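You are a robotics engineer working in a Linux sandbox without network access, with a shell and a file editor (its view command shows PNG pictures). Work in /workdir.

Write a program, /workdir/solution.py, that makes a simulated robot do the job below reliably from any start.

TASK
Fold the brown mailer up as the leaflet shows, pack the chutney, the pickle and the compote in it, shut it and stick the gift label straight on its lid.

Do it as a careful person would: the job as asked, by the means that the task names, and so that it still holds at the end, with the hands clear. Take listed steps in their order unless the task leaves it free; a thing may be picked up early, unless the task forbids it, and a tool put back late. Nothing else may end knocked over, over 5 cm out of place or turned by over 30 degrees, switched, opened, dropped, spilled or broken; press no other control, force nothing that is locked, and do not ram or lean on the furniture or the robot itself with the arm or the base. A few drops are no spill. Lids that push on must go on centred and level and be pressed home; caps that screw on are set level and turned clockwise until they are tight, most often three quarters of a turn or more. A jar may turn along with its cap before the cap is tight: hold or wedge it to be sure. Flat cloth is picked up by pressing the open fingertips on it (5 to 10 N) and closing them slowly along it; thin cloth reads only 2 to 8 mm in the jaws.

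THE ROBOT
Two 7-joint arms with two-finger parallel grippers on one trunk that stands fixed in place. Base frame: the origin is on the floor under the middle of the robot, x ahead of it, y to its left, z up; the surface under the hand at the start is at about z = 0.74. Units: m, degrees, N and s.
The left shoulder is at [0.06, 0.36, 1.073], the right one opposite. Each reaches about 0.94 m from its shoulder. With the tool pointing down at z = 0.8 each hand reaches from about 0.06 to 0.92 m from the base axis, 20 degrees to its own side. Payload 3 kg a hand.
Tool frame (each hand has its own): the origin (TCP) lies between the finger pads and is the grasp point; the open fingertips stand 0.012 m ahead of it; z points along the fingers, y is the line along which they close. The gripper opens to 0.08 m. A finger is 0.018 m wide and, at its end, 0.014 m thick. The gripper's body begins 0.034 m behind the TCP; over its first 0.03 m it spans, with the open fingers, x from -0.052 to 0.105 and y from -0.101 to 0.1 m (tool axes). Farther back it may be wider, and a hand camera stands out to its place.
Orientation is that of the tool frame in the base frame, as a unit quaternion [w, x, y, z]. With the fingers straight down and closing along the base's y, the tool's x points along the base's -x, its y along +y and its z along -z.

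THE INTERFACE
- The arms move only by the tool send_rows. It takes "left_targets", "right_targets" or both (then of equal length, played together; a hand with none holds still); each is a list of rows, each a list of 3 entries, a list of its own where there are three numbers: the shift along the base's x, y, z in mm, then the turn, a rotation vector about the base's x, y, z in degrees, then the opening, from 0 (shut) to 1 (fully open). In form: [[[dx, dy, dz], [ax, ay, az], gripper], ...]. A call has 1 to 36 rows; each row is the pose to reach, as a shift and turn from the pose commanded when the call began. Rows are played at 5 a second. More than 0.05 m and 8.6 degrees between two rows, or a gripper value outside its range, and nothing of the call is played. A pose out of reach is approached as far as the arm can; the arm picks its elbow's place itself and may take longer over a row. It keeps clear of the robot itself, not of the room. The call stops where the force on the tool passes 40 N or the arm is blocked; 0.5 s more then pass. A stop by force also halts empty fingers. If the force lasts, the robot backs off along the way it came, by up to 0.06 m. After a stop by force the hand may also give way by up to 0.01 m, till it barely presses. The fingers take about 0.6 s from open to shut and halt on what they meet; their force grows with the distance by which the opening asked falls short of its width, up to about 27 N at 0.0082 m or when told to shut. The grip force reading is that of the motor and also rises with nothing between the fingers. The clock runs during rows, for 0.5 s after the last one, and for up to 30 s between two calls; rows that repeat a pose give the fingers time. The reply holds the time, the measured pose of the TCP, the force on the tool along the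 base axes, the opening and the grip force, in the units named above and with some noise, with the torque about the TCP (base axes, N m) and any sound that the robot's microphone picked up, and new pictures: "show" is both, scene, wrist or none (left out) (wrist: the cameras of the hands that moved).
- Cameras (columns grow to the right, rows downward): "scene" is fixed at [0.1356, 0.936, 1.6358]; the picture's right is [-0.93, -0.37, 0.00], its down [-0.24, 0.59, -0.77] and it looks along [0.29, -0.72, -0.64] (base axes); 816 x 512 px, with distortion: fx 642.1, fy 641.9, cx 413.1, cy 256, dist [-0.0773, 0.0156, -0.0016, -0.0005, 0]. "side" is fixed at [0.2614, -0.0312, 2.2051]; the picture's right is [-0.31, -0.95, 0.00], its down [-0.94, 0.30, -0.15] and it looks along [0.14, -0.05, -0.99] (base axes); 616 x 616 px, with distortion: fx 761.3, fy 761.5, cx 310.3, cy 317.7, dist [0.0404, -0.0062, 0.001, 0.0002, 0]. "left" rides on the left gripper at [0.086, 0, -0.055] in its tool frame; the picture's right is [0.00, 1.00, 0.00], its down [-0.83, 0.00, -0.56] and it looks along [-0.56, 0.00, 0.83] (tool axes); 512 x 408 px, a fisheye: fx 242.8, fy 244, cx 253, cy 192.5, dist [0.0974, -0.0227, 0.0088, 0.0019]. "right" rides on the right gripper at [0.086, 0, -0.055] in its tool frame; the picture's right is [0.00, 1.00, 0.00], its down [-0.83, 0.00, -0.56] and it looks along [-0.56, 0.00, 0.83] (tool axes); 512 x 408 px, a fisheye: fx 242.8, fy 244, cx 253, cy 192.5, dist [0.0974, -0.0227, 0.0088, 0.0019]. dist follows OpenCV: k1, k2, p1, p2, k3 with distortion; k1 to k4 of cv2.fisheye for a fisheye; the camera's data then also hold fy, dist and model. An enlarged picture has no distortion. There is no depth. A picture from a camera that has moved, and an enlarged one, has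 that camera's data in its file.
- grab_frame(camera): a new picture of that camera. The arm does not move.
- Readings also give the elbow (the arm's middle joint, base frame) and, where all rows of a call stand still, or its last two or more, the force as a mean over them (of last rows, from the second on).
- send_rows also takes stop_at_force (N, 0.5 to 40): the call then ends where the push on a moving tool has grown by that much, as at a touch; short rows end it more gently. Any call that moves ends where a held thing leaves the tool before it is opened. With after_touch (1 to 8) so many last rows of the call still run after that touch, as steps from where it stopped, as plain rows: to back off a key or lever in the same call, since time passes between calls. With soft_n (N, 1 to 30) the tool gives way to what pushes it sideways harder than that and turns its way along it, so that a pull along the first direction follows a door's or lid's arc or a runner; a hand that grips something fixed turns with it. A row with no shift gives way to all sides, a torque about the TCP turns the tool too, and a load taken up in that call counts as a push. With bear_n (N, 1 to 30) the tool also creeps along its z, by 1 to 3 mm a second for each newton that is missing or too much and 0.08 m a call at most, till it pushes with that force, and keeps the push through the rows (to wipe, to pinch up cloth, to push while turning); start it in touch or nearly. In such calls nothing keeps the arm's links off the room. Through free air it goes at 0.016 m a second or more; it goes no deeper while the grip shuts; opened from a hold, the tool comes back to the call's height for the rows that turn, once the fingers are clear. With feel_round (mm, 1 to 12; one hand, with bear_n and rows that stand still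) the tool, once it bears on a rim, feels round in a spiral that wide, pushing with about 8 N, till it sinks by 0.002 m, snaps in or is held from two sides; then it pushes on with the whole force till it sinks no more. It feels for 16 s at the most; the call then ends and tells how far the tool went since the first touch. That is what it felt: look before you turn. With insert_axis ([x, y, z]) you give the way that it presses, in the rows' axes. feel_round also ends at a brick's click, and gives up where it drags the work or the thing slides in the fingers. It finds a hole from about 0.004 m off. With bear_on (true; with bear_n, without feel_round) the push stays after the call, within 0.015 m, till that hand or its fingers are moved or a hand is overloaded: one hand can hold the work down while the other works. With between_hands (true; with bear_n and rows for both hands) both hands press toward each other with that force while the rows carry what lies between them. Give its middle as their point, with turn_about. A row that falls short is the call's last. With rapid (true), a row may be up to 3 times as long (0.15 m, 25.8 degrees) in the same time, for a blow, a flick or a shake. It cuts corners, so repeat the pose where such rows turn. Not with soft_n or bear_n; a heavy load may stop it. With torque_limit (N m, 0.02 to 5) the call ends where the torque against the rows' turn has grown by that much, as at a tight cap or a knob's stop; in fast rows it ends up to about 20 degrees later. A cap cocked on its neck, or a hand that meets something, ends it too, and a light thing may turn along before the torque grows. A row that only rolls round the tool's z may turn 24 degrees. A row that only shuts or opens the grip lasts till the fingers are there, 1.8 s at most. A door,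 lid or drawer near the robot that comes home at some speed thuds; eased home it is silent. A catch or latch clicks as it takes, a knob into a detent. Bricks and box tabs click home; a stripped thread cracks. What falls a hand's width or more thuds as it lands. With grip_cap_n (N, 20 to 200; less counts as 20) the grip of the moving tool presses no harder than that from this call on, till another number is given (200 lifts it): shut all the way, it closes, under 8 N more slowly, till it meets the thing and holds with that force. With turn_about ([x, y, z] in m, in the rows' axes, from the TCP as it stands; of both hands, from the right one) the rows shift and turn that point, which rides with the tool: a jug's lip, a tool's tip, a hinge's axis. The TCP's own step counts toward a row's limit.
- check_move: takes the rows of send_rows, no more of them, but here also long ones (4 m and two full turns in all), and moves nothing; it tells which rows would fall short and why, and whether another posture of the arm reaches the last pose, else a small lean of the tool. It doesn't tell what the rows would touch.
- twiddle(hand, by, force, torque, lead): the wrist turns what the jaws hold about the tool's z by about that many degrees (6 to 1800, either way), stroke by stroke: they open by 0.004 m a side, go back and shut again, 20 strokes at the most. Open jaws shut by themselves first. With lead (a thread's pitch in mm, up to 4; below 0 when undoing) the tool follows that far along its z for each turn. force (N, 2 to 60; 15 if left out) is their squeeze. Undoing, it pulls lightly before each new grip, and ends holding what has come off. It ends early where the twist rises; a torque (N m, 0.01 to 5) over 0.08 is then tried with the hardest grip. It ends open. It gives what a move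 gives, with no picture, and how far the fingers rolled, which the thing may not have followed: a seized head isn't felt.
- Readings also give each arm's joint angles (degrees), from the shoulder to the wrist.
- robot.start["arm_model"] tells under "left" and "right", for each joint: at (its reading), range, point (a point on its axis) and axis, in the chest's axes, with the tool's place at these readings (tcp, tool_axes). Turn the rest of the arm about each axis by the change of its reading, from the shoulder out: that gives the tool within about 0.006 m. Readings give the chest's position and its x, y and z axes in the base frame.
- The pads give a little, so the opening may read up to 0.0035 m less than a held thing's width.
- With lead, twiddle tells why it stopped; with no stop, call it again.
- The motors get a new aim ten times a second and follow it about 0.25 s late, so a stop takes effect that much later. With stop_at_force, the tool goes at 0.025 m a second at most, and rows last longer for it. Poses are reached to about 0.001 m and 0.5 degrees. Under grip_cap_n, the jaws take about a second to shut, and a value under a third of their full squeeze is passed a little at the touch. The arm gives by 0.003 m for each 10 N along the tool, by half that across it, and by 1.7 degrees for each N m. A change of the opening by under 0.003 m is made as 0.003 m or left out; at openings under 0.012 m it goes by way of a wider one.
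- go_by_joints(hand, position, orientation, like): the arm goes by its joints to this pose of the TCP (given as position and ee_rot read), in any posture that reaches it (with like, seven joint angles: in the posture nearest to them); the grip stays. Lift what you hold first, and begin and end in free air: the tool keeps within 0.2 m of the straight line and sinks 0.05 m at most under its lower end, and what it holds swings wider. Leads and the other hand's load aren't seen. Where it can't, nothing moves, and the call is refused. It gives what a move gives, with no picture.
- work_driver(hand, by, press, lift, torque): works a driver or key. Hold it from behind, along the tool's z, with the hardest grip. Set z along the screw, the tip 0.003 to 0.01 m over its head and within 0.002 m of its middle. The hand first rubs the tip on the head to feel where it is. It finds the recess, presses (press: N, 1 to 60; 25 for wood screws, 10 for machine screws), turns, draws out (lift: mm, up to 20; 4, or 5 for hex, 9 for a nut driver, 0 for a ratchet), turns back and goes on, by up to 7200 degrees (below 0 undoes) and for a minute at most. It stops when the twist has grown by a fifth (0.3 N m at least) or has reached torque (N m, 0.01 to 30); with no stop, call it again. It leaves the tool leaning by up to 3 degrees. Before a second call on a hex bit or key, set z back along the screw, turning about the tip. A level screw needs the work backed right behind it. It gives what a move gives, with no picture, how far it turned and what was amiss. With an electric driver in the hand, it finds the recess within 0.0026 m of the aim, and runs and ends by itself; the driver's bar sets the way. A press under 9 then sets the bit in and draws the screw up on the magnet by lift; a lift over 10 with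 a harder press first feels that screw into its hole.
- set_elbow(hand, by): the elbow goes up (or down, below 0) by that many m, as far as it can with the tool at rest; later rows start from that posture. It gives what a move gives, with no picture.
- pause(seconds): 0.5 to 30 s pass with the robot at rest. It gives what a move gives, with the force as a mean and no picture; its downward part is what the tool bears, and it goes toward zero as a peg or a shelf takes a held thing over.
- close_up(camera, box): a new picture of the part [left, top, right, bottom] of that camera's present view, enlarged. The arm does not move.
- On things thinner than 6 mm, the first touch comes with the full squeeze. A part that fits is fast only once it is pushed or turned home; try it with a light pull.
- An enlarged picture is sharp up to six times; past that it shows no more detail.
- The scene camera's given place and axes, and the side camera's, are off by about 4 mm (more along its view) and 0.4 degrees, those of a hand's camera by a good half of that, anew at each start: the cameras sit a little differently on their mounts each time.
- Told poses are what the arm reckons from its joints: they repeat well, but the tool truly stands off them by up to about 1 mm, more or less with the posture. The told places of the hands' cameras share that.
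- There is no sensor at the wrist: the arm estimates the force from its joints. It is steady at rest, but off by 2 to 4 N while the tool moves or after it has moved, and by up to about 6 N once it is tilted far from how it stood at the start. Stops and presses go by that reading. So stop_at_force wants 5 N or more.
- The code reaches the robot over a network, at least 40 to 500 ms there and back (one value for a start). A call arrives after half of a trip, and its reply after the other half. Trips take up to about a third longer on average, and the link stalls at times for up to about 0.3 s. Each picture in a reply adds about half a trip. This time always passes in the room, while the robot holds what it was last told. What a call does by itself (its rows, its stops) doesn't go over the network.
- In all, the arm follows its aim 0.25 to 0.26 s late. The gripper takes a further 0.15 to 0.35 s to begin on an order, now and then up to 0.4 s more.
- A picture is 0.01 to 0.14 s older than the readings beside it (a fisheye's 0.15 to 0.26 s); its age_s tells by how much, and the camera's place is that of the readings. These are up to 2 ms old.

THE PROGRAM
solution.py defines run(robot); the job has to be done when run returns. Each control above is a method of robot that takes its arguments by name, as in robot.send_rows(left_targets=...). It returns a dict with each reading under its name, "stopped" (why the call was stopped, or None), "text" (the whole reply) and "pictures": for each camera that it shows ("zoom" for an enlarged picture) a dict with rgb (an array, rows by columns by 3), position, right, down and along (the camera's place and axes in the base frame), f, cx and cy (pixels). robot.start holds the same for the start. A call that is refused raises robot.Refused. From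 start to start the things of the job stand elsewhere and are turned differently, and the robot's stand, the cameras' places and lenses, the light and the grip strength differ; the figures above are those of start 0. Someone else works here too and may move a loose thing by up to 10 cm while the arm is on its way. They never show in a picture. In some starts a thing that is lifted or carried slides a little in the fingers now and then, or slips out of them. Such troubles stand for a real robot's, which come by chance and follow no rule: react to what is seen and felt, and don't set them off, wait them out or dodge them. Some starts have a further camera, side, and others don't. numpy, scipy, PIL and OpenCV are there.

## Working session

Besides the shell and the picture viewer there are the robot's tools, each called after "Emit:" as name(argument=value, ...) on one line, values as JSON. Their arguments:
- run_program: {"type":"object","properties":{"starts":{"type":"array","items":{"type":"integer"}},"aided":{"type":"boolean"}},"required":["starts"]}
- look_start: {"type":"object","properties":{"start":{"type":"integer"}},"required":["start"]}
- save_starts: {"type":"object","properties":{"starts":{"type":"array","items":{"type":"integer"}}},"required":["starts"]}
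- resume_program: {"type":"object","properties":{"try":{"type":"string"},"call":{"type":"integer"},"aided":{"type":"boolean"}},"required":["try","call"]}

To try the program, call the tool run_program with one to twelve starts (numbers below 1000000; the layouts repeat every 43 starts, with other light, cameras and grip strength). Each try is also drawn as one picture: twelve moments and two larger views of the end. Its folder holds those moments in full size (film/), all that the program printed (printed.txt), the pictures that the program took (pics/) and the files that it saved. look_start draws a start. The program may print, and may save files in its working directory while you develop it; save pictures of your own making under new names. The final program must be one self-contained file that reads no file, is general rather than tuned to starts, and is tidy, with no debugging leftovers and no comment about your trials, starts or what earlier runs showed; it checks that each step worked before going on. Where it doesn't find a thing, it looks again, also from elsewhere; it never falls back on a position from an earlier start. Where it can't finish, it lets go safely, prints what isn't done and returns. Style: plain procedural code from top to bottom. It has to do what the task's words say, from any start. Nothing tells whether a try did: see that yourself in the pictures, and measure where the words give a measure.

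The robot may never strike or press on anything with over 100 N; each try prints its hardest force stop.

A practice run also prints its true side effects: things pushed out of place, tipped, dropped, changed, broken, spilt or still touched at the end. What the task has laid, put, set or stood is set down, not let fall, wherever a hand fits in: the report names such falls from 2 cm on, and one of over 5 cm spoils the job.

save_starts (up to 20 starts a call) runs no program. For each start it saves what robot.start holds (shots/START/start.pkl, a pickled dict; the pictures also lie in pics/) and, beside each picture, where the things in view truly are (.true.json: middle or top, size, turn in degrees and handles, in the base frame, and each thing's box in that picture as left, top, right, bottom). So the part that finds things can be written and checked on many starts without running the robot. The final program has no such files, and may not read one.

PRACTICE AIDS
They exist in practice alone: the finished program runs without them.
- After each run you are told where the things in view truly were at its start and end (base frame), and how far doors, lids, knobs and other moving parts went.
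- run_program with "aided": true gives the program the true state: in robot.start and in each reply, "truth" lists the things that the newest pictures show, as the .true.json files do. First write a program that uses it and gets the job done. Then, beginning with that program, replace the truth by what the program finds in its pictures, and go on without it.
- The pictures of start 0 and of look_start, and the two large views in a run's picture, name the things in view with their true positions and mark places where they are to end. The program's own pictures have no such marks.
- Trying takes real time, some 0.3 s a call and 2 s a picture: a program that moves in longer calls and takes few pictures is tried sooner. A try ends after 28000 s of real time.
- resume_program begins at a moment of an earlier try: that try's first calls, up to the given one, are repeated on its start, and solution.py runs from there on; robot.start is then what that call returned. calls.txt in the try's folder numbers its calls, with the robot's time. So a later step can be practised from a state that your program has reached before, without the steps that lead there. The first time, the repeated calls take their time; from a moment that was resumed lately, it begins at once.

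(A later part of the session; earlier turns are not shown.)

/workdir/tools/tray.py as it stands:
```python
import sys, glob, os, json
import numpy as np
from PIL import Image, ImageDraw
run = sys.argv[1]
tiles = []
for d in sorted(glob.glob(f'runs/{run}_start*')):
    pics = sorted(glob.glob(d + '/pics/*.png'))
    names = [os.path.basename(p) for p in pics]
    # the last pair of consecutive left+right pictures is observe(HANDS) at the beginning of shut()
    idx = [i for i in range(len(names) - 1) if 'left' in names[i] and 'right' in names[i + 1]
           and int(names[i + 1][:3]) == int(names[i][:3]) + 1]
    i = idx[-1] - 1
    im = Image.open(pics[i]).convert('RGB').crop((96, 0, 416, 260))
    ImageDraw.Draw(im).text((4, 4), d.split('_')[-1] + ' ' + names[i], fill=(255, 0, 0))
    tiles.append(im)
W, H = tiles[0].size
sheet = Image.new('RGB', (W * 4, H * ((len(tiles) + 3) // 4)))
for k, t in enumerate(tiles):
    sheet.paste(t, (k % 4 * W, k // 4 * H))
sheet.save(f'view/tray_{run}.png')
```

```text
truly, parts that move: brown mailer right lid wing turns from 90 (shut) to 0 (open) degrees: 0 at the start, -3.3 to 172 on the way, 89.2 at the end; brown mailer right back ear turns from 90 (shut) to 0 (open) degrees: 0 at the start, 0 to 172 on the way, 89.6 at the end; brown mailer left inner wall turns from 90 (shut) to 0 (open) degrees: 0 at the start, 0 to 140.1 on the way, 93 at the end; brown mailer left wall top turns from 90 (shut) to 0 (open) degrees: 0 at the start, -0.3 to 88.6 on the way, 86.4 at the end; brown mailer left outer wall turns from 90 (shut) to 0 (open) degrees: 0 at the start, 0 to 90.4 on the way, 89.6 at the end; brown mailer lid turns from 90 (shut) to 0 (open) degrees: -0 at the start, -1.2 to 91.5 on the way, 91.5 at the end; brown mailer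 tuck flap turns from 90 (shut) to 0 (open) degrees: -0 at the start, -0.1 to 117.3 on the way, 88.1 at the end; brown mailer left back ear turns from 90 (shut) to 0 (open) degrees: 0 at the start, 0 to 172 on the way, 89.6 at the end
The mailer is folded, packed, shut and labelled.

start 481: the program ran to its end; ended at 864 s after 533 calls; force stops 0; side effects: none; picture: runs/136_start481/film.png
truly, at the start (base frame, m): brown mailer middle [0.527, -0.015, 0.741], turned -96.0 degrees; chutney middle [0.416, 0.233, 0.762], turned -170.0 degrees; brown mailer inside top [0.531, -0.016, 0.743], turned -96.0 degrees; pickle middle [0.799, 0.279, 0.762], turned 112.0 degrees; compote middle [0.631, 0.278, 0.762], turned 39.0 degrees; gift label middle [0.663, -0.291, 0.815], turned -122.0 degrees; brown mailer right wall top middle [0.507, -0.195, 0.741], turned to 0.0 degrees (shut 90.0, open 0.0); brown mailer right outer wall middle [0.511, -0.157, 0.741], turned to 0.0 degrees (shut 90.0, open 0.0); brown mailer right inner wall middle [0.503, -0.232, 0.741], turned to 0.0 degrees (shut 90.0, open 0.0); brown mailer right front ear middle [0.413, -0.138, 0.741], turned to -0.0 degrees (shut 90.0, open 0.0); brown mailer right back ear middle [0.611, -0.16, 0.741], turned to 0.0 degrees (shut 90.0, open 0.0); brown mailer left inner wall middle [0.552, 0.202, 0.741], turned to 0.0 degrees (shut 90.0, open 0.0); label feeder middle [0.685, -0.305, 0.777], turned -122.0 degrees; brown mailer front wall middle [0.427, -0.004, 0.741], turned to 0.0 degrees (shut 90.0, open 0.0); brown mailer left wall top middle [0.547, 0.165, 0.741], turned to 0.0 degrees (shut 90.0, open 0.0); brown mailer back wall middle [0.628, -0.026, 0.741], turned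 to -0.0 degrees (shut 90.0, open 0.0)
truly, at the end (base frame, m): brown mailer middle [0.459, 0.018, 0.741], turned -87.0 degrees; chutney middle [0.486, 0.023, 0.765], turned -170.0 degrees; brown mailer inside top [0.463, 0.018, 0.743], turned -87.0 degrees; pickle middle [0.431, 0.075, 0.765], turned 120.0 degrees; compote middle [0.436, -0.014, 0.765], turned 42.0 degrees; gift label middle [0.46, -0.004, 0.81], turned -87.0 degrees; brown mailer lid middle [0.46, 0.018, 0.808], turned to 91.5 degrees (shut 90.0, open 0.0); brown mailer back wall middle [0.525, 0.021, 0.776], turned to 90.6 degrees (shut 90.0, open 0.0); brown mailer left wall top middle [0.454, 0.123, 0.811], turned to 86.7 degrees (shut 90.0, open 0.0); brown mailer right wall top middle [0.464, -0.087, 0.811], turned to 88.6 degrees (shut 90.0, open 0.0); brown mailer left lid wing middle [0.455, 0.113, 0.782], turned to 93.5 degrees (shut 90.0, open 0.0); brown mailer right lid wing middle [0.464, -0.079, 0.782], turned to 89.2 degrees (shut 90.0, open 0.0); brown mailer tuck flap middle [0.395, 0.015, 0.775], turned to 88.1 degrees (shut 90.0, open 0.0); brown mailer front wall middle [0.392, 0.015, 0.776], turned to 89.4 degrees (shut 90.0, open 0.0); brown mailer left inner wall middle [0.454, 0.119, 0.777], turned to 92.7 degrees (shut 90.0, open 0.0); brown mailer right inner wall middle [0.464, -0.083, 0.777], turned to 90.8 degrees (shut 90.0, open 0.0)
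truly, parts that move: brown mailer right wall top turns from 90 (shut) to 0 (open) degrees: 0 at the start, -0.2 to 89.8 on the way, 88.6 at the end; brown mailer right outer wall turns from 90 (shut) to 0 (open) degrees: 0 at the start, 0 to 90.4 on the way, 89.6 at the end; brown mailer right inner wall turns from 90 (shut) to 0 (open) degrees: 0 at the start, 0 to 139.3 on the way, 90.8 at the end; brown mailer right front ear turns from 90 (shut) to 0 (open) degrees: -0 at the start, -0 to 172 on the way, 89.6 at the end; brown mailer right back ear turns from 90 (shut) to 0 (open) degrees: 0 at the start, 0 to 172 on the way, 89.6 at the end; brown mailer left inner wall turns from 90 (shut) to 0 (open) degrees: 0 at the start, 0 to 140.1 on the way, 92.7 at the end; brown mailer front wall turns from 90 (shut) to 0 (open) degrees: 0 at the start, 0 to 91.1 on the way, 89.4 at the end; brown mailer left wall top turns from 90 (shut) to 0 (open) degrees: 0 at the start, -0.3 to 89.3 on the way, 86.7 at the end
The mailer is folded, packed, shut and labelled.

start 487: the program ran to its end; ended at 862 s after 532 calls; force stops 0; side effects: none; picture: runs/136_start487/film.png
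truly, at the start (base frame, m): brown mailer middle [0.409, 0.019, 0.741], turned -72.0 degrees; chutney middle [0.639, 0.266, 0.762], turned 114.0 degrees; brown mailer inside top [0.413, 0.02, 0.743], turned -72.0 degrees; pickle middle [0.476, 0.35, 0.762], turned 97.0 degrees; compote middle [0.356, 0.326, 0.762], turned -179.0 degrees; gift label middle [0.509, -0.304, 0.815], turned -124.0 degrees; brown mailer left back ear middle [0.463, 0.178, 0.741], turned to 0.0 degrees (shut 90.0, open 0.0); brown mailer left inner wall middle [0.343, 0.227, 0.741], turned to 0.0 degrees (shut 90.0, open 0.0); brown mailer left wall top middle [0.354, 0.191, 0.741], turned to 0.0 degrees (shut 90.0, open 0.0); brown mailer left outer wall middle [0.366, 0.155, 0.741], turned to 0.0 degrees (shut 90.0, open 0.0); brown mailer left lid wing middle [0.564, 0.198, 0.741], turned to 0.0 degrees (shut 90.0, open 0.0); brown mailer right back ear middle [0.546, -0.079, 0.741], turned to 0.0 degrees (shut 90.0, open 0.0); brown mailer right lid wing middle [0.639, -0.037, 0.741], turned to 0.0 degrees (shut 90.0, open 0.0); brown mailer right inner wall middle [0.476, -0.189, 0.741], turned to 0.0 degrees (shut 90.0, open 0.0); brown mailer right wall top middle [0.465, -0.153, 0.741], turned to 0.0 degrees (shut 90.0, open 0.0); label feeder middle [0.531, -0.318, 0.777], turned -124.0 degrees
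truly, at the end (base frame, m): brown mailer middle [0.464, 0.073, 0.741], turned -90.0 degrees; chutney middle [0.492, 0.078, 0.765], turned 113.0 degrees; brown mailer inside top [0.468, 0.073, 0.743], turned -90.0 degrees; pickle middle [0.438, 0.131, 0.765], turned 99.0 degrees; compote middle [0.44, 0.043, 0.765], turned -176.0 degrees; gift label middle [0.466, 0.052, 0.81], turned -91.0 degrees; brown mailer lid middle [0.464, 0.073, 0.808], turned to 91.5 degrees (shut 90.0, open 0.0); brown mailer back wall middle [0.53, 0.073, 0.776], turned to 90.6 degrees (shut 90.0, open 0.0); brown mailer left wall top middle [0.464, 0.178, 0.811], turned to 88.7 degrees (shut 90.0, open 0.0); brown mailer right wall top middle [0.463, -0.032, 0.811], turned to 84.0 degrees (shut 90.0, open 0.0); brown mailer left lid wing middle [0.465, 0.169, 0.782], turned to 93.5 degrees (shut 90.0, open 0.0); brown mailer right lid wing middle [0.464, -0.024, 0.782], turned to 89.2 degrees (shut 90.0, open 0.0); brown mailer tuck flap middle [0.4, 0.074, 0.775], turned to 88.1 degrees (shut 90.0, open 0.0); brown mailer front wall middle [0.397, 0.074, 0.776], turned to 89.4 degrees (shut 90.0, open 0.0); brown mailer right inner wall middle [0.463, -0.028, 0.777], turned to 95.4 degrees (shut 90.0, open 0.0); brown mailer left inner wall middle [0.464, 0.175, 0.777], turned to 90.7 degrees (shut 90.0, open 0.0)
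truly, parts that move: brown mailer left back ear turns from 90 (shut) to 0 (open) degrees: 0 at the start, 0 to 172 on the way, 89.6 at the end; brown mailer left inner wall turns from 90 (shut) to 0 (open) degrees: 0 at the start, 0 to 139.8 on the way, 90.7 at the end; brown mailer left wall top turns from 90 (shut) to 0 (open) degrees: 0 at the start, -0.4 to 90.1 on the way, 88.7 at the end; brown mailer left outer wall turns from 90 (shut) to 0 (open) degrees: 0 at the start, 0 to 90.4 on the way, 89.6 at the end; brown mailer left lid wing turns from 90 (shut) to 0 (open) degrees: 0 at the start, -1.7 to 172 on the way, 93.5 at the end; brown mailer right back ear turns from 90 (shut) to 0 (open) degrees: 0 at the start, 0 to 172 on the way, 89.6 at the end; brown mailer right lid wing turns from 90 (shut) to 0 (open) degrees: 0 at the start, -8.4 to 172 on the way, 89.2 at the end; brown mailer right inner wall turns from 90 (shut) to 0 (open) degrees: 0 at the start, 0 to 140.4 on the way, 95.4 at the end
The mailer is folded, packed, shut and labelled.

start 490: the program ran to its end; ended at 928 s after 551 calls; force stops 1, the hardest at 40 N; side effects: none; picture: runs/136_start490/film.png
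truly, at the start (base frame, m): brown mailer middle [0.394, 0.037, 0.741], turned -83.0 degrees; chutney middle [0.452, 0.383, 0.762], turned -177.0 degrees; brown mailer inside top [0.398, 0.037, 0.743], turned -83.0 degrees; pickle middle [0.338, 0.344, 0.762], turned 4.0 degrees; compote middle [0.619, 0.35, 0.762], turned 72.0 degrees; gift label middle [0.649, -0.197, 0.815], turned -56.0 degrees; brown mailer left inner wall middle [0.367, 0.253, 0.741], turned to 0.0 degrees (shut 90.0, open 0.0); brown mailer left wall top middle [0.371, 0.216, 0.741], turned to 0.0 degrees (shut 90.0, open 0.0); brown mailer right outer wall middle [0.412, -0.105, 0.741], turned to 0.0 degrees (shut 90.0, open 0.0); brown mailer left outer wall middle [0.376, 0.179, 0.741], turned to 0.0 degrees (shut 90.0, open 0.0); brown mailer left back ear middle [0.476, 0.183, 0.741], turned to 0.0 degrees (shut 90.0, open 0.0); brown mailer right wall top middle [0.417, -0.143, 0.741], turned to 0.0 degrees (shut 90.0, open 0.0); brown mailer right back ear middle [0.51, -0.085, 0.741], turned to 0.0 degrees (shut 90.0, open 0.0); brown mailer right front ear middle [0.312, -0.11, 0.741], turned to -0.0 degrees (shut 90.0, open 0.0); brown mailer back wall middle [0.494, 0.05, 0.741], turned to -0.0 degrees (shut 90.0, open 0.0); brown mailer front wall middle [0.294, 0.024, 0.741], turned to 0.0 degrees (shut 90.0, open 0.0)
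truly, at the end (base frame, m): brown mailer middle [0.457, 0.027, 0.741], turned -90.0 degrees; chutney middle [0.487, 0.031, 0.765], turned -176.0 degrees; brown mailer inside top [0.461, 0.027, 0.743], turned -90.0 degrees; pickle middle [0.432, 0.086, 0.765], turned -10.0 degrees; compote middle [0.434, -0.003, 0.765], turned 73.0 degrees; gift label middle [0.46, 0.006, 0.81], turned -90.0 degrees; brown mailer lid middle [0.458, 0.027, 0.808], turned to 91.5 degrees (shut 90.0, open 0.0); brown mailer back wall middle [0.523, 0.028, 0.776], turned to 90.6 degrees (shut 90.0, open 0.0); brown mailer right wall top middle [0.457, -0.078, 0.811], turned to 85.0 degrees (shut 90.0, open 0.0); brown mailer left wall top middle [0.456, 0.133, 0.811], turned to 88.0 degrees (shut 90.0, open 0.0); brown mailer left lid wing middle [0.457, 0.123, 0.782], turned to 93.4 degrees (shut 90.0, open 0.0); brown mailer right lid wing middle [0.458, -0.07, 0.782], turned to 89.2 degrees (shut 90.0, open 0.0); brown mailer tuck flap middle [0.393, 0.027, 0.775], turned to 88.1 degrees (shut 90.0, open 0.0); brown mailer front wall middle [0.39, 0.027, 0.776], turned to 89.4 degrees (shut 90.0, open 0.0); brown mailer right inner wall middle [0.457, -0.074, 0.777], turned to 94.3 degrees (shut 90.0, open 0.0); brown mailer left inner wall middle [0.456, 0.129, 0.777], turned to 91.4 degrees (shut 90.0, open 0.0)
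truly, parts that move: brown mailer left inner wall turns from 90 (shut) to 0 (open) degrees: 0 at the start, 0 to 141.3 on the way, 91.4 at the end; brown mailer left wall top turns from 90 (shut) to 0 (open) degrees: 0 at the start, -0.3 to 89.5 on the way, 88 at the end; brown mailer right outer wall turns from 90 (shut) to 0 (open) degrees: 0 at the start, 0 to 90.4 on the way, 89.6 at the end; brown mailer left outer wall turns from 90 (shut) to 0 (open) degrees: 0 at the start, 0 to 90.4 on the way, 89.6 at the end; brown mailer left back ear turns from 90 (shut) to 0 (open) degrees: 0 at the start, 0 to 172 on the way, 89.6 at the end; brown mailer right wall top turns from 90 (shut) to 0 (open) degrees: 0 at the start, -0.4 to 88.4 on the way, 85 at the end; brown mailer right back ear turns from 90 (shut) to 0 (open) degrees: 0 at the start, 0 to 172 on the way, 89.6 at the end; brown mailer right front ear turns from 90 (shut) to 0 (open) degrees: -0 at the start, -0 to 172 on the way, 89.6 at the end
The mailer is folded, packed, shut and labelled.

start 493: the program ran to its end; ended at 960 s after 555 calls; force stops 1, the hardest at 40 N; side effects: none; picture: runs/136_start493/film.png
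truly, at the start (base frame, m): brown mailer middle [0.396, 0.033, 0.741], turned -91.0 degrees; chutney middle [0.334, 0.34, 0.762], turned 143.0 degrees; brown mailer inside top [0.4, 0.033, 0.743], turned -91.0 degrees; pickle middle [0.546, 0.314, 0.762], turned -163.0 degrees; compote middle [0.637, 0.379, 0.762], turned -118.0 degrees; gift label middle [0.5, -0.28, 0.815], turned -82.0 degrees; brown mailer lid middle [0.596, 0.031, 0.741], turned to 0.0 degrees (shut 90.0, open 0.0); brown mailer right lid wing middle [0.596, -0.092, 0.741], turned to 0.0 degrees (shut 90.0, open 0.0); brown mailer back wall middle [0.497, 0.032, 0.741], turned to -0.0 degrees (shut 90.0, open 0.0); brown mailer right back ear middle [0.494, -0.103, 0.741], turned to 0.0 degrees (shut 90.0, open 0.0); brown mailer tuck flap middle [0.692, 0.029, 0.741], turned to -0.0 degrees (shut 90.0, open 0.0); brown mailer left inner wall middle [0.399, 0.251, 0.741], turned to 0.0 degrees (shut 90.0, open 0.0); brown mailer left lid wing middle [0.599, 0.154, 0.741], turned to 0.0 degrees (shut 90.0, open 0.0); brown mailer right outer wall middle [0.394, -0.11, 0.741], turned to 0.0 degrees (shut 90.0, open 0.0); brown mailer left back ear middle [0.497, 0.167, 0.741], turned to 0.0 degrees (shut 90.0, open 0.0); brown mailer right wall top middle [0.393, -0.148, 0.741], turned to 0.0 degrees (shut 90.0, open 0.0)
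truly, at the end (base frame, m): brown mailer middle [0.468, 0.027, 0.741], turned -90.0 degrees; chutney middle [0.496, 0.031, 0.765], turned 143.0 degrees; brown mailer inside top [0.472, 0.027, 0.743], turned -90.0 degrees; pickle middle [0.442, 0.083, 0.765], turned -161.0 degrees; compote middle [0.445, -0.004, 0.765], turned -115.0 degrees; gift label middle [0.471, 0.005, 0.81], turned -90.0 degrees; brown mailer lid middle [0.469, 0.027, 0.808], turned to 91.5 degrees (shut 90.0, open 0.0); brown mailer back wall middle [0.534, 0.027, 0.776], turned to 90.6 degrees (shut 90.0, open 0.0); brown mailer right wall top middle [0.469, -0.079, 0.811], turned to 83.0 degrees (shut 90.0, open 0.0); brown mailer left wall top middle [0.468, 0.132, 0.811], turned to 88.4 degrees (shut 90.0, open 0.0); brown mailer left lid wing middle [0.468, 0.122, 0.782], turned to 93.7 degrees (shut 90.0, open 0.0); brown mailer right lid wing middle [0.469, -0.071, 0.782], turned to 89.2 degrees (shut 90.0, open 0.0); brown mailer tuck flap middle [0.405, 0.026, 0.775], turned to 88.1 degrees (shut 90.0, open 0.0); brown mailer front wall middle [0.401, 0.026, 0.776], turned to 89.4 degrees (shut 90.0, open 0.0); brown mailer right inner wall middle [0.469, -0.075, 0.777], turned to 96.4 degrees (shut 90.0, open 0.0); brown mailer left inner wall middle [0.468, 0.128, 0.777], turned to 91.0 degrees (shut 90.0, open 0.0)
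truly, parts that move: brown mailer lid turns from 90 (shut) to 0 (open) degrees: 0 at the start, -0.7 to 91.5 on the way, 91.5 at the end; brown mailer right lid wing turns from 90 (shut) to 0 (open) degrees: 0 at the start, -10.8 to 172 on the way, 89.2 at the end; brown mailer back wall turns from 90 (shut) to 0 (open) degrees: -0 at the start, -0 to 91.9 on the way, 90.6 at the end; brown mailer right back ear turns from 90 (shut) to 0 (open) degrees: 0 at the start, 0 to 172 on the way, 89.6 at the end; brown mailer tuck flap turns from 90 (shut) to 0 (open) degrees: -0 at the start, -0.1 to 118.1 on the way, 88.1 at the end; brown mailer left inner wall turns from 90 (shut) to 0 (open) degrees: 0 at the start, 0 to 139.9 on the way, 91 at the end; brown mailer left lid wing turns from 90 (shut) to 0 (open) degrees: 0 at the start, -2.8 to 172 on the way, 93.7 at the end; brown mailer right outer wall turns from 90 (shut) to 0 (open) degrees: 0 at the start, 0 to 90.4 on the way, 89.6 at the end
The mailer is folded, packed, shut and labelled.

start 496: the program ran to its end; ended at 853 s after 537 calls; force stops 0; side effects: none; picture: runs/136_start496/film.png
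truly, at the start (base frame, m): brown mailer middle [0.462, -0.092, 0.741], turned -101.0 degrees; chutney middle [0.485, 0.23, 0.762], turned -102.0 degrees; brown mailer inside top [0.466, -0.092, 0.743], turned -101.0 degrees; pickle middle [0.677, 0.186, 0.762], turned 172.0 degrees; compote middle [0.386, 0.281, 0.762], turned -58.0 degrees; gift label middle [0.693, -0.358, 0.815], turned -122.0 degrees; brown mailer back wall middle [0.561, -0.11, 0.741], turned to -0.0 degrees (shut 90.0, open 0.0); brown mailer right back ear middle [0.534, -0.243, 0.741], turned to 0.0 degrees (shut 90.0, open 0.0); brown mailer right outer wall middle [0.435, -0.232, 0.741], turned to 0.0 degrees (shut 90.0, open 0.0); brown mailer right wall top middle [0.428, -0.269, 0.741], turned to 0.0 degrees (shut 90.0, open 0.0); brown mailer front wall middle [0.363, -0.073, 0.741], turned to 0.0 degrees (shut 90.0, open 0.0); brown mailer right front ear middle [0.339, -0.206, 0.741], turned to -0.0 degrees (shut 90.0, open 0.0); brown mailer right inner wall middle [0.421, -0.306, 0.741], turned to 0.0 degrees (shut 90.0, open 0.0); brown mailer left inner wall middle [0.502, 0.123, 0.741], turned to 0.0 degrees (shut 90.0, open 0.0); brown mailer lid middle [0.659, -0.129, 0.741], turned to -0.0 degrees (shut 90.0, open 0.0); brown mailer right lid wing middle [0.637, -0.25, 0.741], turned to 0.0 degrees (shut 90.0, open 0.0)
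truly, at the end (base frame, m): brown mailer middle [0.459, 0.02, 0.741], turned -87.0 degrees; chutney middle [0.487, 0.025, 0.765], turned -102.0 degrees; brown mailer inside top [0.463, 0.02, 0.743], turned -87.0 degrees; pickle middle [0.431, 0.077, 0.765], turned -168.0 degrees; compote middle [0.437, -0.011, 0.765], turned -56.0 degrees; gift label middle [0.463, 0.0, 0.81], turned -88.0 degrees; brown mailer lid middle [0.46, 0.02, 0.808], turned to 91.5 degrees (shut 90.0, open 0.0); brown mailer back wall middle [0.525, 0.023, 0.776], turned to 90.6 degrees (shut 90.0, open 0.0); brown mailer left wall top middle [0.455, 0.125, 0.811], turned to 87.6 degrees (shut 90.0, open 0.0); brown mailer right wall top middle [0.464, -0.085, 0.811], turned to 87.4 degrees (shut 90.0, open 0.0); brown mailer left lid wing middle [0.456, 0.115, 0.782], turned to 94.7 degrees (shut 90.0, open 0.0); brown mailer right lid wing middle [0.464, -0.077, 0.782], turned to 89.2 degrees (shut 90.0, open 0.0); brown mailer tuck flap middle [0.396, 0.017, 0.775], turned to 88.1 degrees (shut 90.0, open 0.0); brown mailer front wall middle [0.392, 0.017, 0.776], turned to 89.4 degrees (shut 90.0, open 0.0); brown mailer left inner wall middle [0.455, 0.121, 0.777], turned to 91.8 degrees (shut 90.0, open 0.0); brown mailer right inner wall middle [0.464, -0.081, 0.777], turned to 92.0 degrees (shut 90.0, open 0.0)
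truly, parts that move: brown mailer back wall turns from 90 (shut) to 0 (open) degrees: -0 at the start, -0 to 91.7 on the way, 90.6 at the end; brown mailer right back ear turns from 90 (shut) to 0 (open) degrees: 0 at the start, 0 to 172 on the way, 89.6 at the end; brown mailer right outer wall turns from 90 (shut) to 0 (open) degrees: 0 at the start, 0 to 90.4 on the way, 89.6 at the end; brown mailer right wall top turns from 90 (shut) to 0 (open) degrees: 0 at the start, -0.3 to 88.6 on the way, 87.4 at the end; brown mailer front wall turns from 90 (shut) to 0 (open) degrees: 0 at the start, 0 to 90.8 on the way, 89.4 at the end; brown mailer right front ear turns from 90 (shut) to 0 (open) degrees: -0 at the start, -0 to 172 on the way, 89.6 at the end; brown mailer right inner wall turns from 90 (shut) to 0 (open) degrees: 0 at the start, 0 to 139.6 on the way, 92 at the end; brown mailer left inner wall turns from 90 (shut) to 0 (open) degrees: 0 at the start, 0 to 140.4 on the way, 91.8 at the end
The mailer is folded, packed, shut and labelled.

start 498: the program ran to its end; ended at 861 s after 543 calls; force stops 1, the hardest at 40 N; side effects: none; picture: runs/136_start498/film.png
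truly, at the start (base frame, m): brown mailer middle [0.44, -0.019, 0.741], turned -121.0 degrees; chutney middle [0.509, 0.255, 0.762], turned -123.0 degrees; brown mailer inside top [0.443, -0.021, 0.743], turned -121.0 degrees; pickle middle [0.701, 0.192, 0.762], turned 170.0 degrees; compote middle [0.409, 0.283, 0.762], turned -3.0 degrees; gift label middle [0.558, -0.47, 0.815], turned -71.0 degrees; brown mailer right lid wing middle [0.549, -0.228, 0.741], turned to 0.0 degrees (shut 90.0, open 0.0); brown mailer right back ear middle [0.456, -0.186, 0.741], turned to 0.0 degrees (shut 90.0, open 0.0); brown mailer lid middle [0.612, -0.122, 0.741], turned to -0.0 degrees (shut 90.0, open 0.0); brown mailer back wall middle [0.527, -0.071, 0.741], turned to -0.0 degrees (shut 90.0, open 0.0); brown mailer right outer wall middle [0.366, -0.142, 0.741], turned to 0.0 degrees (shut 90.0, open 0.0); brown mailer right wall top middle [0.347, -0.174, 0.741], turned to 0.0 degrees (shut 90.0, open 0.0); brown mailer tuck flap middle [0.694, -0.172, 0.741], turned to -0.0 degrees (shut 90.0, open 0.0); brown mailer right inner wall middle [0.328, -0.206, 0.741], turned to 0.0 degrees (shut 90.0, open 0.0); label feeder middle [0.582, -0.462, 0.777], turned -71.0 degrees; brown mailer left lid wing middle [0.676, -0.018, 0.741], turned to 0.0 degrees (shut 90.0, open 0.0)
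truly, at the end (base frame, m): brown mailer middle [0.457, 0.021, 0.741], turned -87.0 degrees; chutney middle [0.484, 0.026, 0.765], turned -123.0 degrees; brown mailer inside top [0.461, 0.021, 0.743], turned -87.0 degrees; pickle middle [0.43, 0.078, 0.765], turned -171.0 degrees; compote middle [0.435, -0.011, 0.765], turned 0.0 degrees; gift label middle [0.46, 0.002, 0.81], turned -88.0 degrees; brown mailer lid middle [0.458, 0.021, 0.808], turned to 91.5 degrees (shut 90.0, open 0.0); brown mailer back wall middle [0.523, 0.024, 0.776], turned to 90.6 degrees (shut 90.0, open 0.0); brown mailer left wall top middle [0.452, 0.126, 0.811], turned to 87.6 degrees (shut 90.0, open 0.0); brown mailer right wall top middle [0.462, -0.084, 0.811], turned to 87.4 degrees (shut 90.0, open 0.0); brown mailer left lid wing middle [0.453, 0.116, 0.782], turned to 93.3 degrees (shut 90.0, open 0.0); brown mailer right lid wing middle [0.463, -0.076, 0.782], turned to 89.2 degrees (shut 90.0, open 0.0); brown mailer tuck flap middle [0.394, 0.018, 0.775], turned to 88.1 degrees (shut 90.0, open 0.0); brown mailer front wall middle [0.39, 0.018, 0.776], turned to 89.4 degrees (shut 90.0, open 0.0); brown mailer left inner wall middle [0.452, 0.122, 0.777], turned to 91.8 degrees (shut 90.0, open 0.0); brown mailer right inner wall middle [0.462, -0.08, 0.777], turned to 92.0 degrees (shut 90.0, open 0.0)
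truly, parts that move: brown mailer right lid wing turns from 90 (shut) to 0 (open) degrees: 0 at the start, -6.6 to 172 on the way, 89.2 at the end; brown mailer right back ear turns from 90 (shut) to 0 (open) degrees: 0 at the start, 0 to 172 on the way, 89.6 at the end; brown mailer lid turns from 90 (shut) to 0 (open) degrees: -0 at the start, -0.9 to 91.5 on the way, 91.5 at the end; brown mailer back wall turns from 90 (shut) to 0 (open) degrees: -0 at the start, -0 to 91.7 on the way, 90.6 at the end; brown mailer right outer wall turns from 90 (shut) to 0 (open) degrees: 0 at the start, 0 to 90.4 on the way, 89.6 at the end; brown mailer right wall top turns from 90 (shut) to 0 (open) degrees: 0 at the start, -0.3 to 88.6 on the way, 87.4 at the end; brown mailer tuck flap turns from 90 (shut) to 0 (open) degrees: -0 at the start, -0.1 to 118.4 on the way, 88.1 at the end; brown mailer right inner wall turns from 90 (shut) to 0 (open) degrees: 0 at the start, 0 to 139.9 on the way, 92 at the end
The mailer is folded, packed, shut and labelled.

start 504: the program ran to its end; ended at 848 s after 529 calls; force stops 0; side effects: none; picture: runs/136_start504/film.png
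truly, at the start (base frame, m): brown mailer middle [0.465, -0.1, 0.741], turned -100.0 degrees; chutney middle [0.654, 0.191, 0.762], turned -130.0 degrees; brown mailer inside top [0.469, -0.101, 0.743], turned -100.0 degrees; pickle middle [0.375, 0.314, 0.762], turned -132.0 degrees; compote middle [0.609, 0.32, 0.762], turned -71.0 degrees; gift label middle [0.422, -0.424, 0.815], turned -98.0 degrees; brown mailer right back ear middle [0.541, -0.25, 0.741], turned to 0.0 degrees (shut 90.0, open 0.0); brown mailer right lid wing middle [0.643, -0.255, 0.741], turned to 0.0 degrees (shut 90.0, open 0.0); brown mailer right outer wall middle [0.441, -0.241, 0.741], turned to 0.0 degrees (shut 90.0, open 0.0); brown mailer back wall middle [0.564, -0.117, 0.741], turned to -0.0 degrees (shut 90.0, open 0.0); brown mailer right wall top middle [0.435, -0.278, 0.741], turned to 0.0 degrees (shut 90.0, open 0.0); brown mailer lid middle [0.662, -0.133, 0.741], turned to -0.0 degrees (shut 90.0, open 0.0); brown mailer right inner wall middle [0.428, -0.315, 0.741], turned to 0.0 degrees (shut 90.0, open 0.0); label feeder middle [0.447, -0.428, 0.777], turned -98.0 degrees; brown mailer tuck flap middle [0.757, -0.149, 0.741], turned to -0.0 degrees (shut 90.0, open 0.0); brown mailer left inner wall middle [0.501, 0.115, 0.741], turned to 0.0 degrees (shut 90.0, open 0.0)
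truly, at the end (base frame, m): brown mailer middle [0.451, 0.052, 0.741], turned -87.0 degrees; chutney middle [0.478, 0.056, 0.765], turned -127.0 degrees; brown mailer inside top [0.455, 0.052, 0.743], turned -87.0 degrees; pickle middle [0.424, 0.109, 0.765], turned -133.0 degrees; compote middle [0.429, 0.02, 0.765], turned -68.0 degrees; gift label middle [0.454, 0.03, 0.81], turned -87.0 degrees; brown mailer lid middle [0.452, 0.052, 0.808], turned to 91.5 degrees (shut 90.0, open 0.0); brown mailer back wall middle [0.517, 0.055, 0.776], turned to 90.6 degrees (shut 90.0, open 0.0); brown mailer right wall top middle [0.456, -0.053, 0.811], turned to 87.4 degrees (shut 90.0, open 0.0); brown mailer left wall top middle [0.447, 0.157, 0.811], turned to 87.8 degrees (shut 90.0, open 0.0); brown mailer right lid wing middle [0.456, -0.045, 0.782], turned to 89.2 degrees (shut 90.0, open 0.0); brown mailer left lid wing middle [0.448, 0.148, 0.782], turned to 92.0 degrees (shut 90.0, open 0.0); brown mailer tuck flap middle [0.388, 0.049, 0.775], turned to 88.1 degrees (shut 90.0, open 0.0); brown mailer front wall middle [0.384, 0.049, 0.776], turned to 89.4 degrees (shut 90.0, open 0.0); brown mailer right inner wall middle [0.456, -0.049, 0.777], turned to 92.0 degrees (shut 90.0, open 0.0); brown mailer left inner wall middle [0.447, 0.153, 0.777], turned to 91.6 degrees (shut 90.0, open 0.0)
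truly, parts that move: brown mailer right back ear turns from 90 (shut) to 0 (open) degrees: 0 at the start, 0 to 172 on the way, 89.6 at the end; brown mailer right lid wing turns from 90 (shut) to 0 (open) degrees: 0 at the start, -7.3 to 172 on the way, 89.2 at the end; brown mailer right outer wall turns from 90 (shut) to 0 (open) degrees: 0 at the start, 0 to 90.4 on the way, 89.6 at the end; brown mailer back wall turns from 90 (shut) to 0 (open) degrees: -0 at the start, -0 to 92 on the way, 90.6 at the end; brown mailer right wall top turns from 90 (shut) to 0 (open) degrees: 0 at the start, -0.3 to 88.6 on the way, 87.4 at the end; brown mailer lid turns from 90 (shut) to 0 (open) degrees: -0 at the start, -1.1 to 91.5 on the way, 91.5 at the end; brown mailer right inner wall turns from 90 (shut) to 0 (open) degrees: 0 at the start, 0 to 139.5 on the way, 92 at the end; brown mailer tuck flap turns from 90 (shut) to 0 (open) degrees: -0 at the start, -0.1 to 116.4 on the way, 88.1 at the end
The mailer is folded, packed, shut and labelled.

start 508: the program ran to its end; ended at 886 s after 547 calls; force stops 0; side effects: none; picture: runs/136_start508/film.png
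truly, at the start (base frame, m): brown mailer middle [0.566, -0.125, 0.741], turned -126.0 degrees; chutney middle [0.436, 0.218, 0.762], turned 133.0 degrees; brown mailer inside top [0.569, -0.127, 0.743], turned -126.0 degrees; pickle middle [0.571, 0.211, 0.762], turned 96.0 degrees; compote middle [0.66, 0.201, 0.762], turned 37.0 degrees; gift label middle [0.661, -0.456, 0.815], turned -119.0 degrees; brown mailer right back ear middle [0.567, -0.293, 0.741], turned to 0.0 degrees (shut 90.0, open 0.0); brown mailer right outer wall middle [0.482, -0.24, 0.741], turned to 0.0 degrees (shut 90.0, open 0.0); brown mailer right wall top middle [0.459, -0.271, 0.741], turned to 0.0 degrees (shut 90.0, open 0.0); brown mailer right inner wall middle [0.437, -0.301, 0.741], turned to 0.0 degrees (shut 90.0, open 0.0); brown mailer right lid wing middle [0.656, -0.343, 0.741], turned to 0.0 degrees (shut 90.0, open 0.0); brown mailer back wall middle [0.648, -0.185, 0.741], turned to -0.0 degrees (shut 90.0, open 0.0); brown mailer right front ear middle [0.406, -0.175, 0.741], turned to -0.0 degrees (shut 90.0, open 0.0); label feeder middle [0.684, -0.468, 0.777], turned -119.0 degrees; brown mailer left front ear middle [0.566, 0.043, 0.741], turned to -0.0 degrees (shut 90.0, open 0.0); brown mailer lid middle [0.728, -0.244, 0.741], turned to -0.0 degrees (shut 90.0, open 0.0)
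truly, at the end (base frame, m): brown mailer middle [0.465, 0.02, 0.741], turned -88.0 degrees; chutney middle [0.495, 0.026, 0.765], turned 179.0 degrees; brown mailer inside top [0.469, 0.021, 0.743], turned -88.0 degrees; pickle middle [0.437, 0.076, 0.765], turned 102.0 degrees; compote middle [0.442, -0.011, 0.765], turned 40.0 degrees; gift label middle [0.468, -0.001, 0.81], turned -88.0 degrees; brown mailer lid middle [0.466, 0.02, 0.808], turned to 91.5 degrees (shut 90.0, open 0.0); brown mailer back wall middle [0.531, 0.023, 0.776], turned to 90.6 degrees (shut 90.0, open 0.0); brown mailer left wall top middle [0.461, 0.126, 0.811], turned to 86.5 degrees (shut 90.0, open 0.0); brown mailer right wall top middle [0.469, -0.085, 0.811], turned to 87.7 degrees (shut 90.0, open 0.0); brown mailer left lid wing middle [0.462, 0.115, 0.782], turned to 94.7 degrees (shut 90.0, open 0.0); brown mailer right lid wing middle [0.469, -0.077, 0.782], turned to 89.2 degrees (shut 90.0, open 0.0); brown mailer tuck flap middle [0.401, 0.018, 0.775], turned to 88.1 degrees (shut 90.0, open 0.0); brown mailer front wall middle [0.398, 0.018, 0.776], turned to 89.4 degrees (shut 90.0, open 0.0); brown mailer left inner wall middle [0.461, 0.122, 0.777], turned to 92.9 degrees (shut 90.0, open 0.0); brown mailer right inner wall middle [0.468, -0.081, 0.777], turned to 91.7 degrees (shut 90.0, open 0.0)
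truly, parts that move: brown mailer right back ear turns from 90 (shut) to 0 (open) degrees: 0 at the start, 0 to 172 on the way, 89.6 at the end; brown mailer right outer wall turns from 90 (shut) to 0 (open) degrees: 0 at the start, 0 to 90.4 on the way, 89.6 at the end; brown mailer right wall top turns from 90 (shut) to 0 (open) degrees: 0 at the start, -0.3 to 89.1 on the way, 87.7 at the end; brown mailer right inner wall turns from 90 (shut) to 0 (open) degrees: 0 at the start, 0 to 139.4 on the way, 91.7 at the end; brown mailer right lid wing turns from 90 (shut) to 0 (open) degrees: 0 at the start, -11.2 to 172 on the way, 89.2 at the end; brown mailer back wall turns from 90 (shut) to 0 (open) degrees: -0 at the start, -0 to 91.9 on the way, 90.6 at the end; brown mailer right front ear turns from 90 (shut) to 0 (open) degrees: -0 at the start, -0 to 172 on the way, 89.6 at the end; brown mailer left front ear turns from 90 (shut) to 0 (open) degrees: -0 at the start, -0 to 172 on the way, 89.6 at the end
The mailer is folded, packed, shut and labelled.

start 514: the program ran to its end; ended at 909 s after 586 calls; force stops 1, the hardest at 40 N; side effects: none; picture: runs/136_start514/film.png
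truly, at the start (base frame, m): brown mailer middle [0.555, -0.159, 0.741], turned -110.0 degrees; chutney middle [0.719, 0.181, 0.762], turned 1.0 degrees; brown mailer inside top [0.558, -0.161, 0.743], turned -110.0 degrees; pickle middle [0.49, 0.252, 0.762], turned -149.0 degrees; compote middle [0.627, 0.17, 0.762], turned -162.0 degrees; gift label middle [0.829, -0.473, 0.815], turned -125.0 degrees; brown mailer left front ear middle [0.508, 0.002, 0.741], turned to -0.0 degrees (shut 90.0, open 0.0); brown mailer left inner wall middle [0.631, 0.045, 0.741], turned to 0.0 degrees (shut 90.0, open 0.0); brown mailer left wall top middle [0.618, 0.01, 0.741], turned to 0.0 degrees (shut 90.0, open 0.0); brown mailer left outer wall middle [0.604, -0.025, 0.741], turned to 0.0 degrees (shut 90.0, open 0.0); brown mailer right front ear middle [0.414, -0.251, 0.741], turned to -0.0 degrees (shut 90.0, open 0.0); brown mailer right outer wall middle [0.505, -0.293, 0.741], turned to 0.0 degrees (shut 90.0, open 0.0); brown mailer front wall middle [0.46, -0.124, 0.741], turned to 0.0 degrees (shut 90.0, open 0.0); brown mailer right wall top middle [0.492, -0.329, 0.741], turned to 0.0 degrees (shut 90.0, open 0.0); brown mailer right inner wall middle [0.479, -0.364, 0.741], turned to 0.0 degrees (shut 90.0, open 0.0); brown mailer right back ear middle [0.601, -0.32, 0.741], turned to 0.0 degrees (shut 90.0, open 0.0)
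truly, at the end (base frame, m): brown mailer middle [0.48, 0.029, 0.741], turned -91.0 degrees; chutney middle [0.508, 0.032, 0.765], turned -1.0 degrees; brown mailer inside top [0.484, 0.029, 0.743], turned -91.0 degrees; pickle middle [0.456, 0.088, 0.765], turned -136.0 degrees; compote middle [0.456, -0.001, 0.765], turned -164.0 degrees; gift label middle [0.483, 0.007, 0.81], turned -92.0 degrees; brown mailer lid middle [0.481, 0.029, 0.808], turned to 91.5 degrees (shut 90.0, open 0.0); brown mailer back wall middle [0.546, 0.028, 0.776], turned to 90.6 degrees (shut 90.0, open 0.0); brown mailer right wall top middle [0.477, -0.076, 0.811], turned to 85.8 degrees (shut 90.0, open 0.0); brown mailer left wall top middle [0.482, 0.134, 0.811], turned to 87.3 degrees (shut 90.0, open 0.0); brown mailer left lid wing middle [0.483, 0.124, 0.782], turned to 94.6 degrees (shut 90.0, open 0.0); brown mailer right lid wing middle [0.478, -0.068, 0.782], turned to 89.2 degrees (shut 90.0, open 0.0); brown mailer tuck flap middle [0.416, 0.031, 0.775], turned to 88.1 degrees (shut 90.0, open 0.0); brown mailer front wall middle [0.413, 0.031, 0.776], turned to 89.4 degrees (shut 90.0, open 0.0); brown mailer right inner wall middle [0.477, -0.072, 0.777], turned to 93.5 degrees (shut 90.0, open 0.0); brown mailer left inner wall middle [0.482, 0.131, 0.777], turned to 92.1 degrees (shut 90.0, open 0.0)
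truly, parts that move: brown mailer left front ear turns from 90 (shut) to 0 (open) degrees: -0 at the start, -0 to 172 on the way, 89.6 at the end; brown mailer left inner wall turns from 90 (shut) to 0 (open) degrees: 0 at the start, -0.1 to 141.2 on the way, 92.1 at the end; brown mailer left wall top turns from 90 (shut) to 0 (open) degrees: 0 at the start, -0.2 to 88.8 on the way, 87.3 at the end; brown mailer left outer wall turns from 90 (shut) to 0 (open) degrees: 0 at the start, -0.2 to 90.4 on the way, 89.6 at the end; brown mailer right front ear turns from 90 (shut) to 0 (open) degrees: -0 at the start, -0 to 172 on the way, 89.6 at the end; brown mailer right outer wall turns from 90 (shut) to 0 (open) degrees: 0 at the start, -0.2 to 90.4 on the way, 89.6 at the end; brown mailer front wall turns from 90 (shut) to 0 (open) degrees: 0 at the start, -2 to 90.3 on the way, 89.4 at the end; brown mailer right wall top turns from 90 (shut) to 0 (open) degrees: 0 at the start, -0.4 to 88.2 on the way, 85.8 at the end
The mailer is folded, packed, shut and labelled.
```

```bash
cd /workdir && ls && python3 tools/tray.py 136 && ls -la view/tray_136.png && wc -l solution.py && python3 -m py_compile solution.py && echo ok
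```

```text
__pycache__
counter.txt
dev
final_v16.py.txt
mk.sh
pics
runs
shots
solution.py
src
src_bak12
src_bak13
src_bak14
src_bak15
src_bak16
src_bak17
start0
tools
view
-rw-r--r-- 1 agent agent 1294933 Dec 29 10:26 view/tray_136.png
1636 solution.py
ok
```

View /workdir/view/tray_136.png

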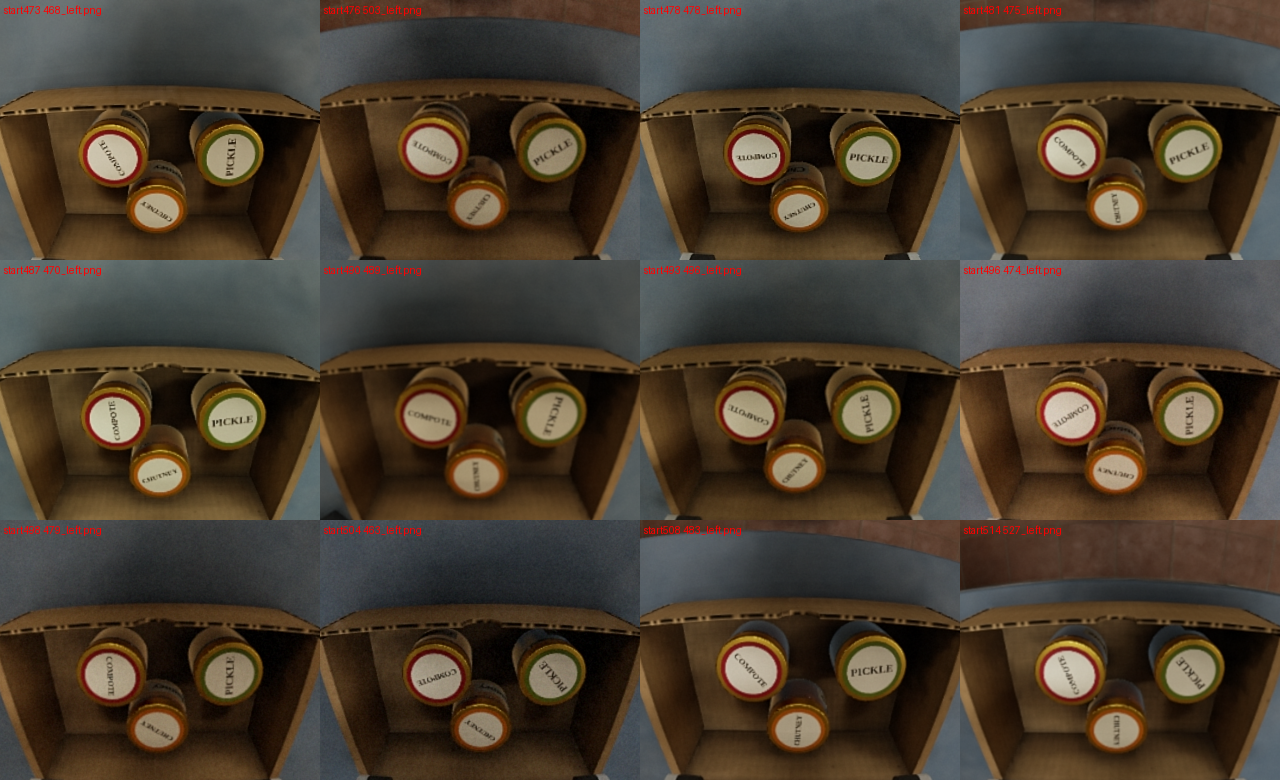

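```bash
cd /workdir && cat tools/tray.py && ls runs | tail -5 && ls runs/*136* | head -30 && grep -n -i -E "open\(|pickle\.|np\.load|imread|imwrite|truth|start [0-9]|TODO|debug" solution.py | head -20
```

```text
import sys, glob, os, json
import numpy as np
from PIL import Image, ImageDraw
run = sys.argv[1]
tiles = []
for d in sorted(glob.glob(f'runs/{run}_start*')):
    pics = sorted(glob.glob(d + '/pics/*.png'))
    names = [os.path.basename(p) for p in pics]
    # the last pair of consecutive left+right pictures is observe(HANDS) at the beginning of shut()
    idx = [i for i in range(len(names) - 1) if 'left' in names[i] and 'right' in names[i + 1]
           and int(names[i + 1][:3]) == int(names[i][:3]) + 1]
    i = idx[-1] - 1
    im = Image.open(pics[i]).convert('RGB').crop((96, 0, 416, 260))
    ImageDraw.Draw(im).text((4, 4), d.split('_')[-1] + ' ' + names[i], fill=(255, 0, 0))
    tiles.append(im)
W, H = tiles[0].size
sheet = Image.new('RGB', (W * 4, H * ((len(tiles) + 3) // 4)))
for k, t in enumerate(tiles):
    sheet.paste(t, (k % 4 * W, k // 4 * H))
sheet.save(f'view/tray_{run}.png')
136_start496
136_start498
136_start504
136_start508
136_start514
runs/136_start473:
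calls.txt
film
film.png
pics
printed.txt
solution.py

runs/136_start476:
calls.txt
film
film.png
pics
printed.txt
solution.py

runs/136_start478:
calls.txt
film
film.png
pics
printed.txt
solution.py

runs/136_start481:
calls.txt
film
film.png
pics
printed.txt
```

```bash
cd /workdir && for d in runs/136_start*; do cmp -s solution.py $d/solution.py && s=same || s=DIFF; echo "$d $s | $(tail -n 2 $d/printed.txt | tr '\n' ' ')"; done
```

```text
runs/136_start473 same | The mailer is folded, packed, shut and labelled. 
runs/136_start476 same | The mailer is folded, packed, shut and labelled. 
runs/136_start478 same | The mailer is folded, packed, shut and labelled. 
runs/136_start481 same | The mailer is folded, packed, shut and labelled. 
runs/136_start487 same | The mailer is folded, packed, shut and labelled. 
runs/136_start490 same | The mailer is folded, packed, shut and labelled. 
runs/136_start493 same | The mailer is folded, packed, shut and labelled. 
runs/136_start496 same | The mailer is folded, packed, shut and labelled. 
runs/136_start498 same | The mailer is folded, packed, shut and labelled. 
runs/136_start504 same | The mailer is folded, packed, shut and labelled. 
runs/136_start508 same | The mailer is folded, packed, shut and labelled. 
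runs/136_start514 same | The mailer is folded, packed, shut and labelled. 
```

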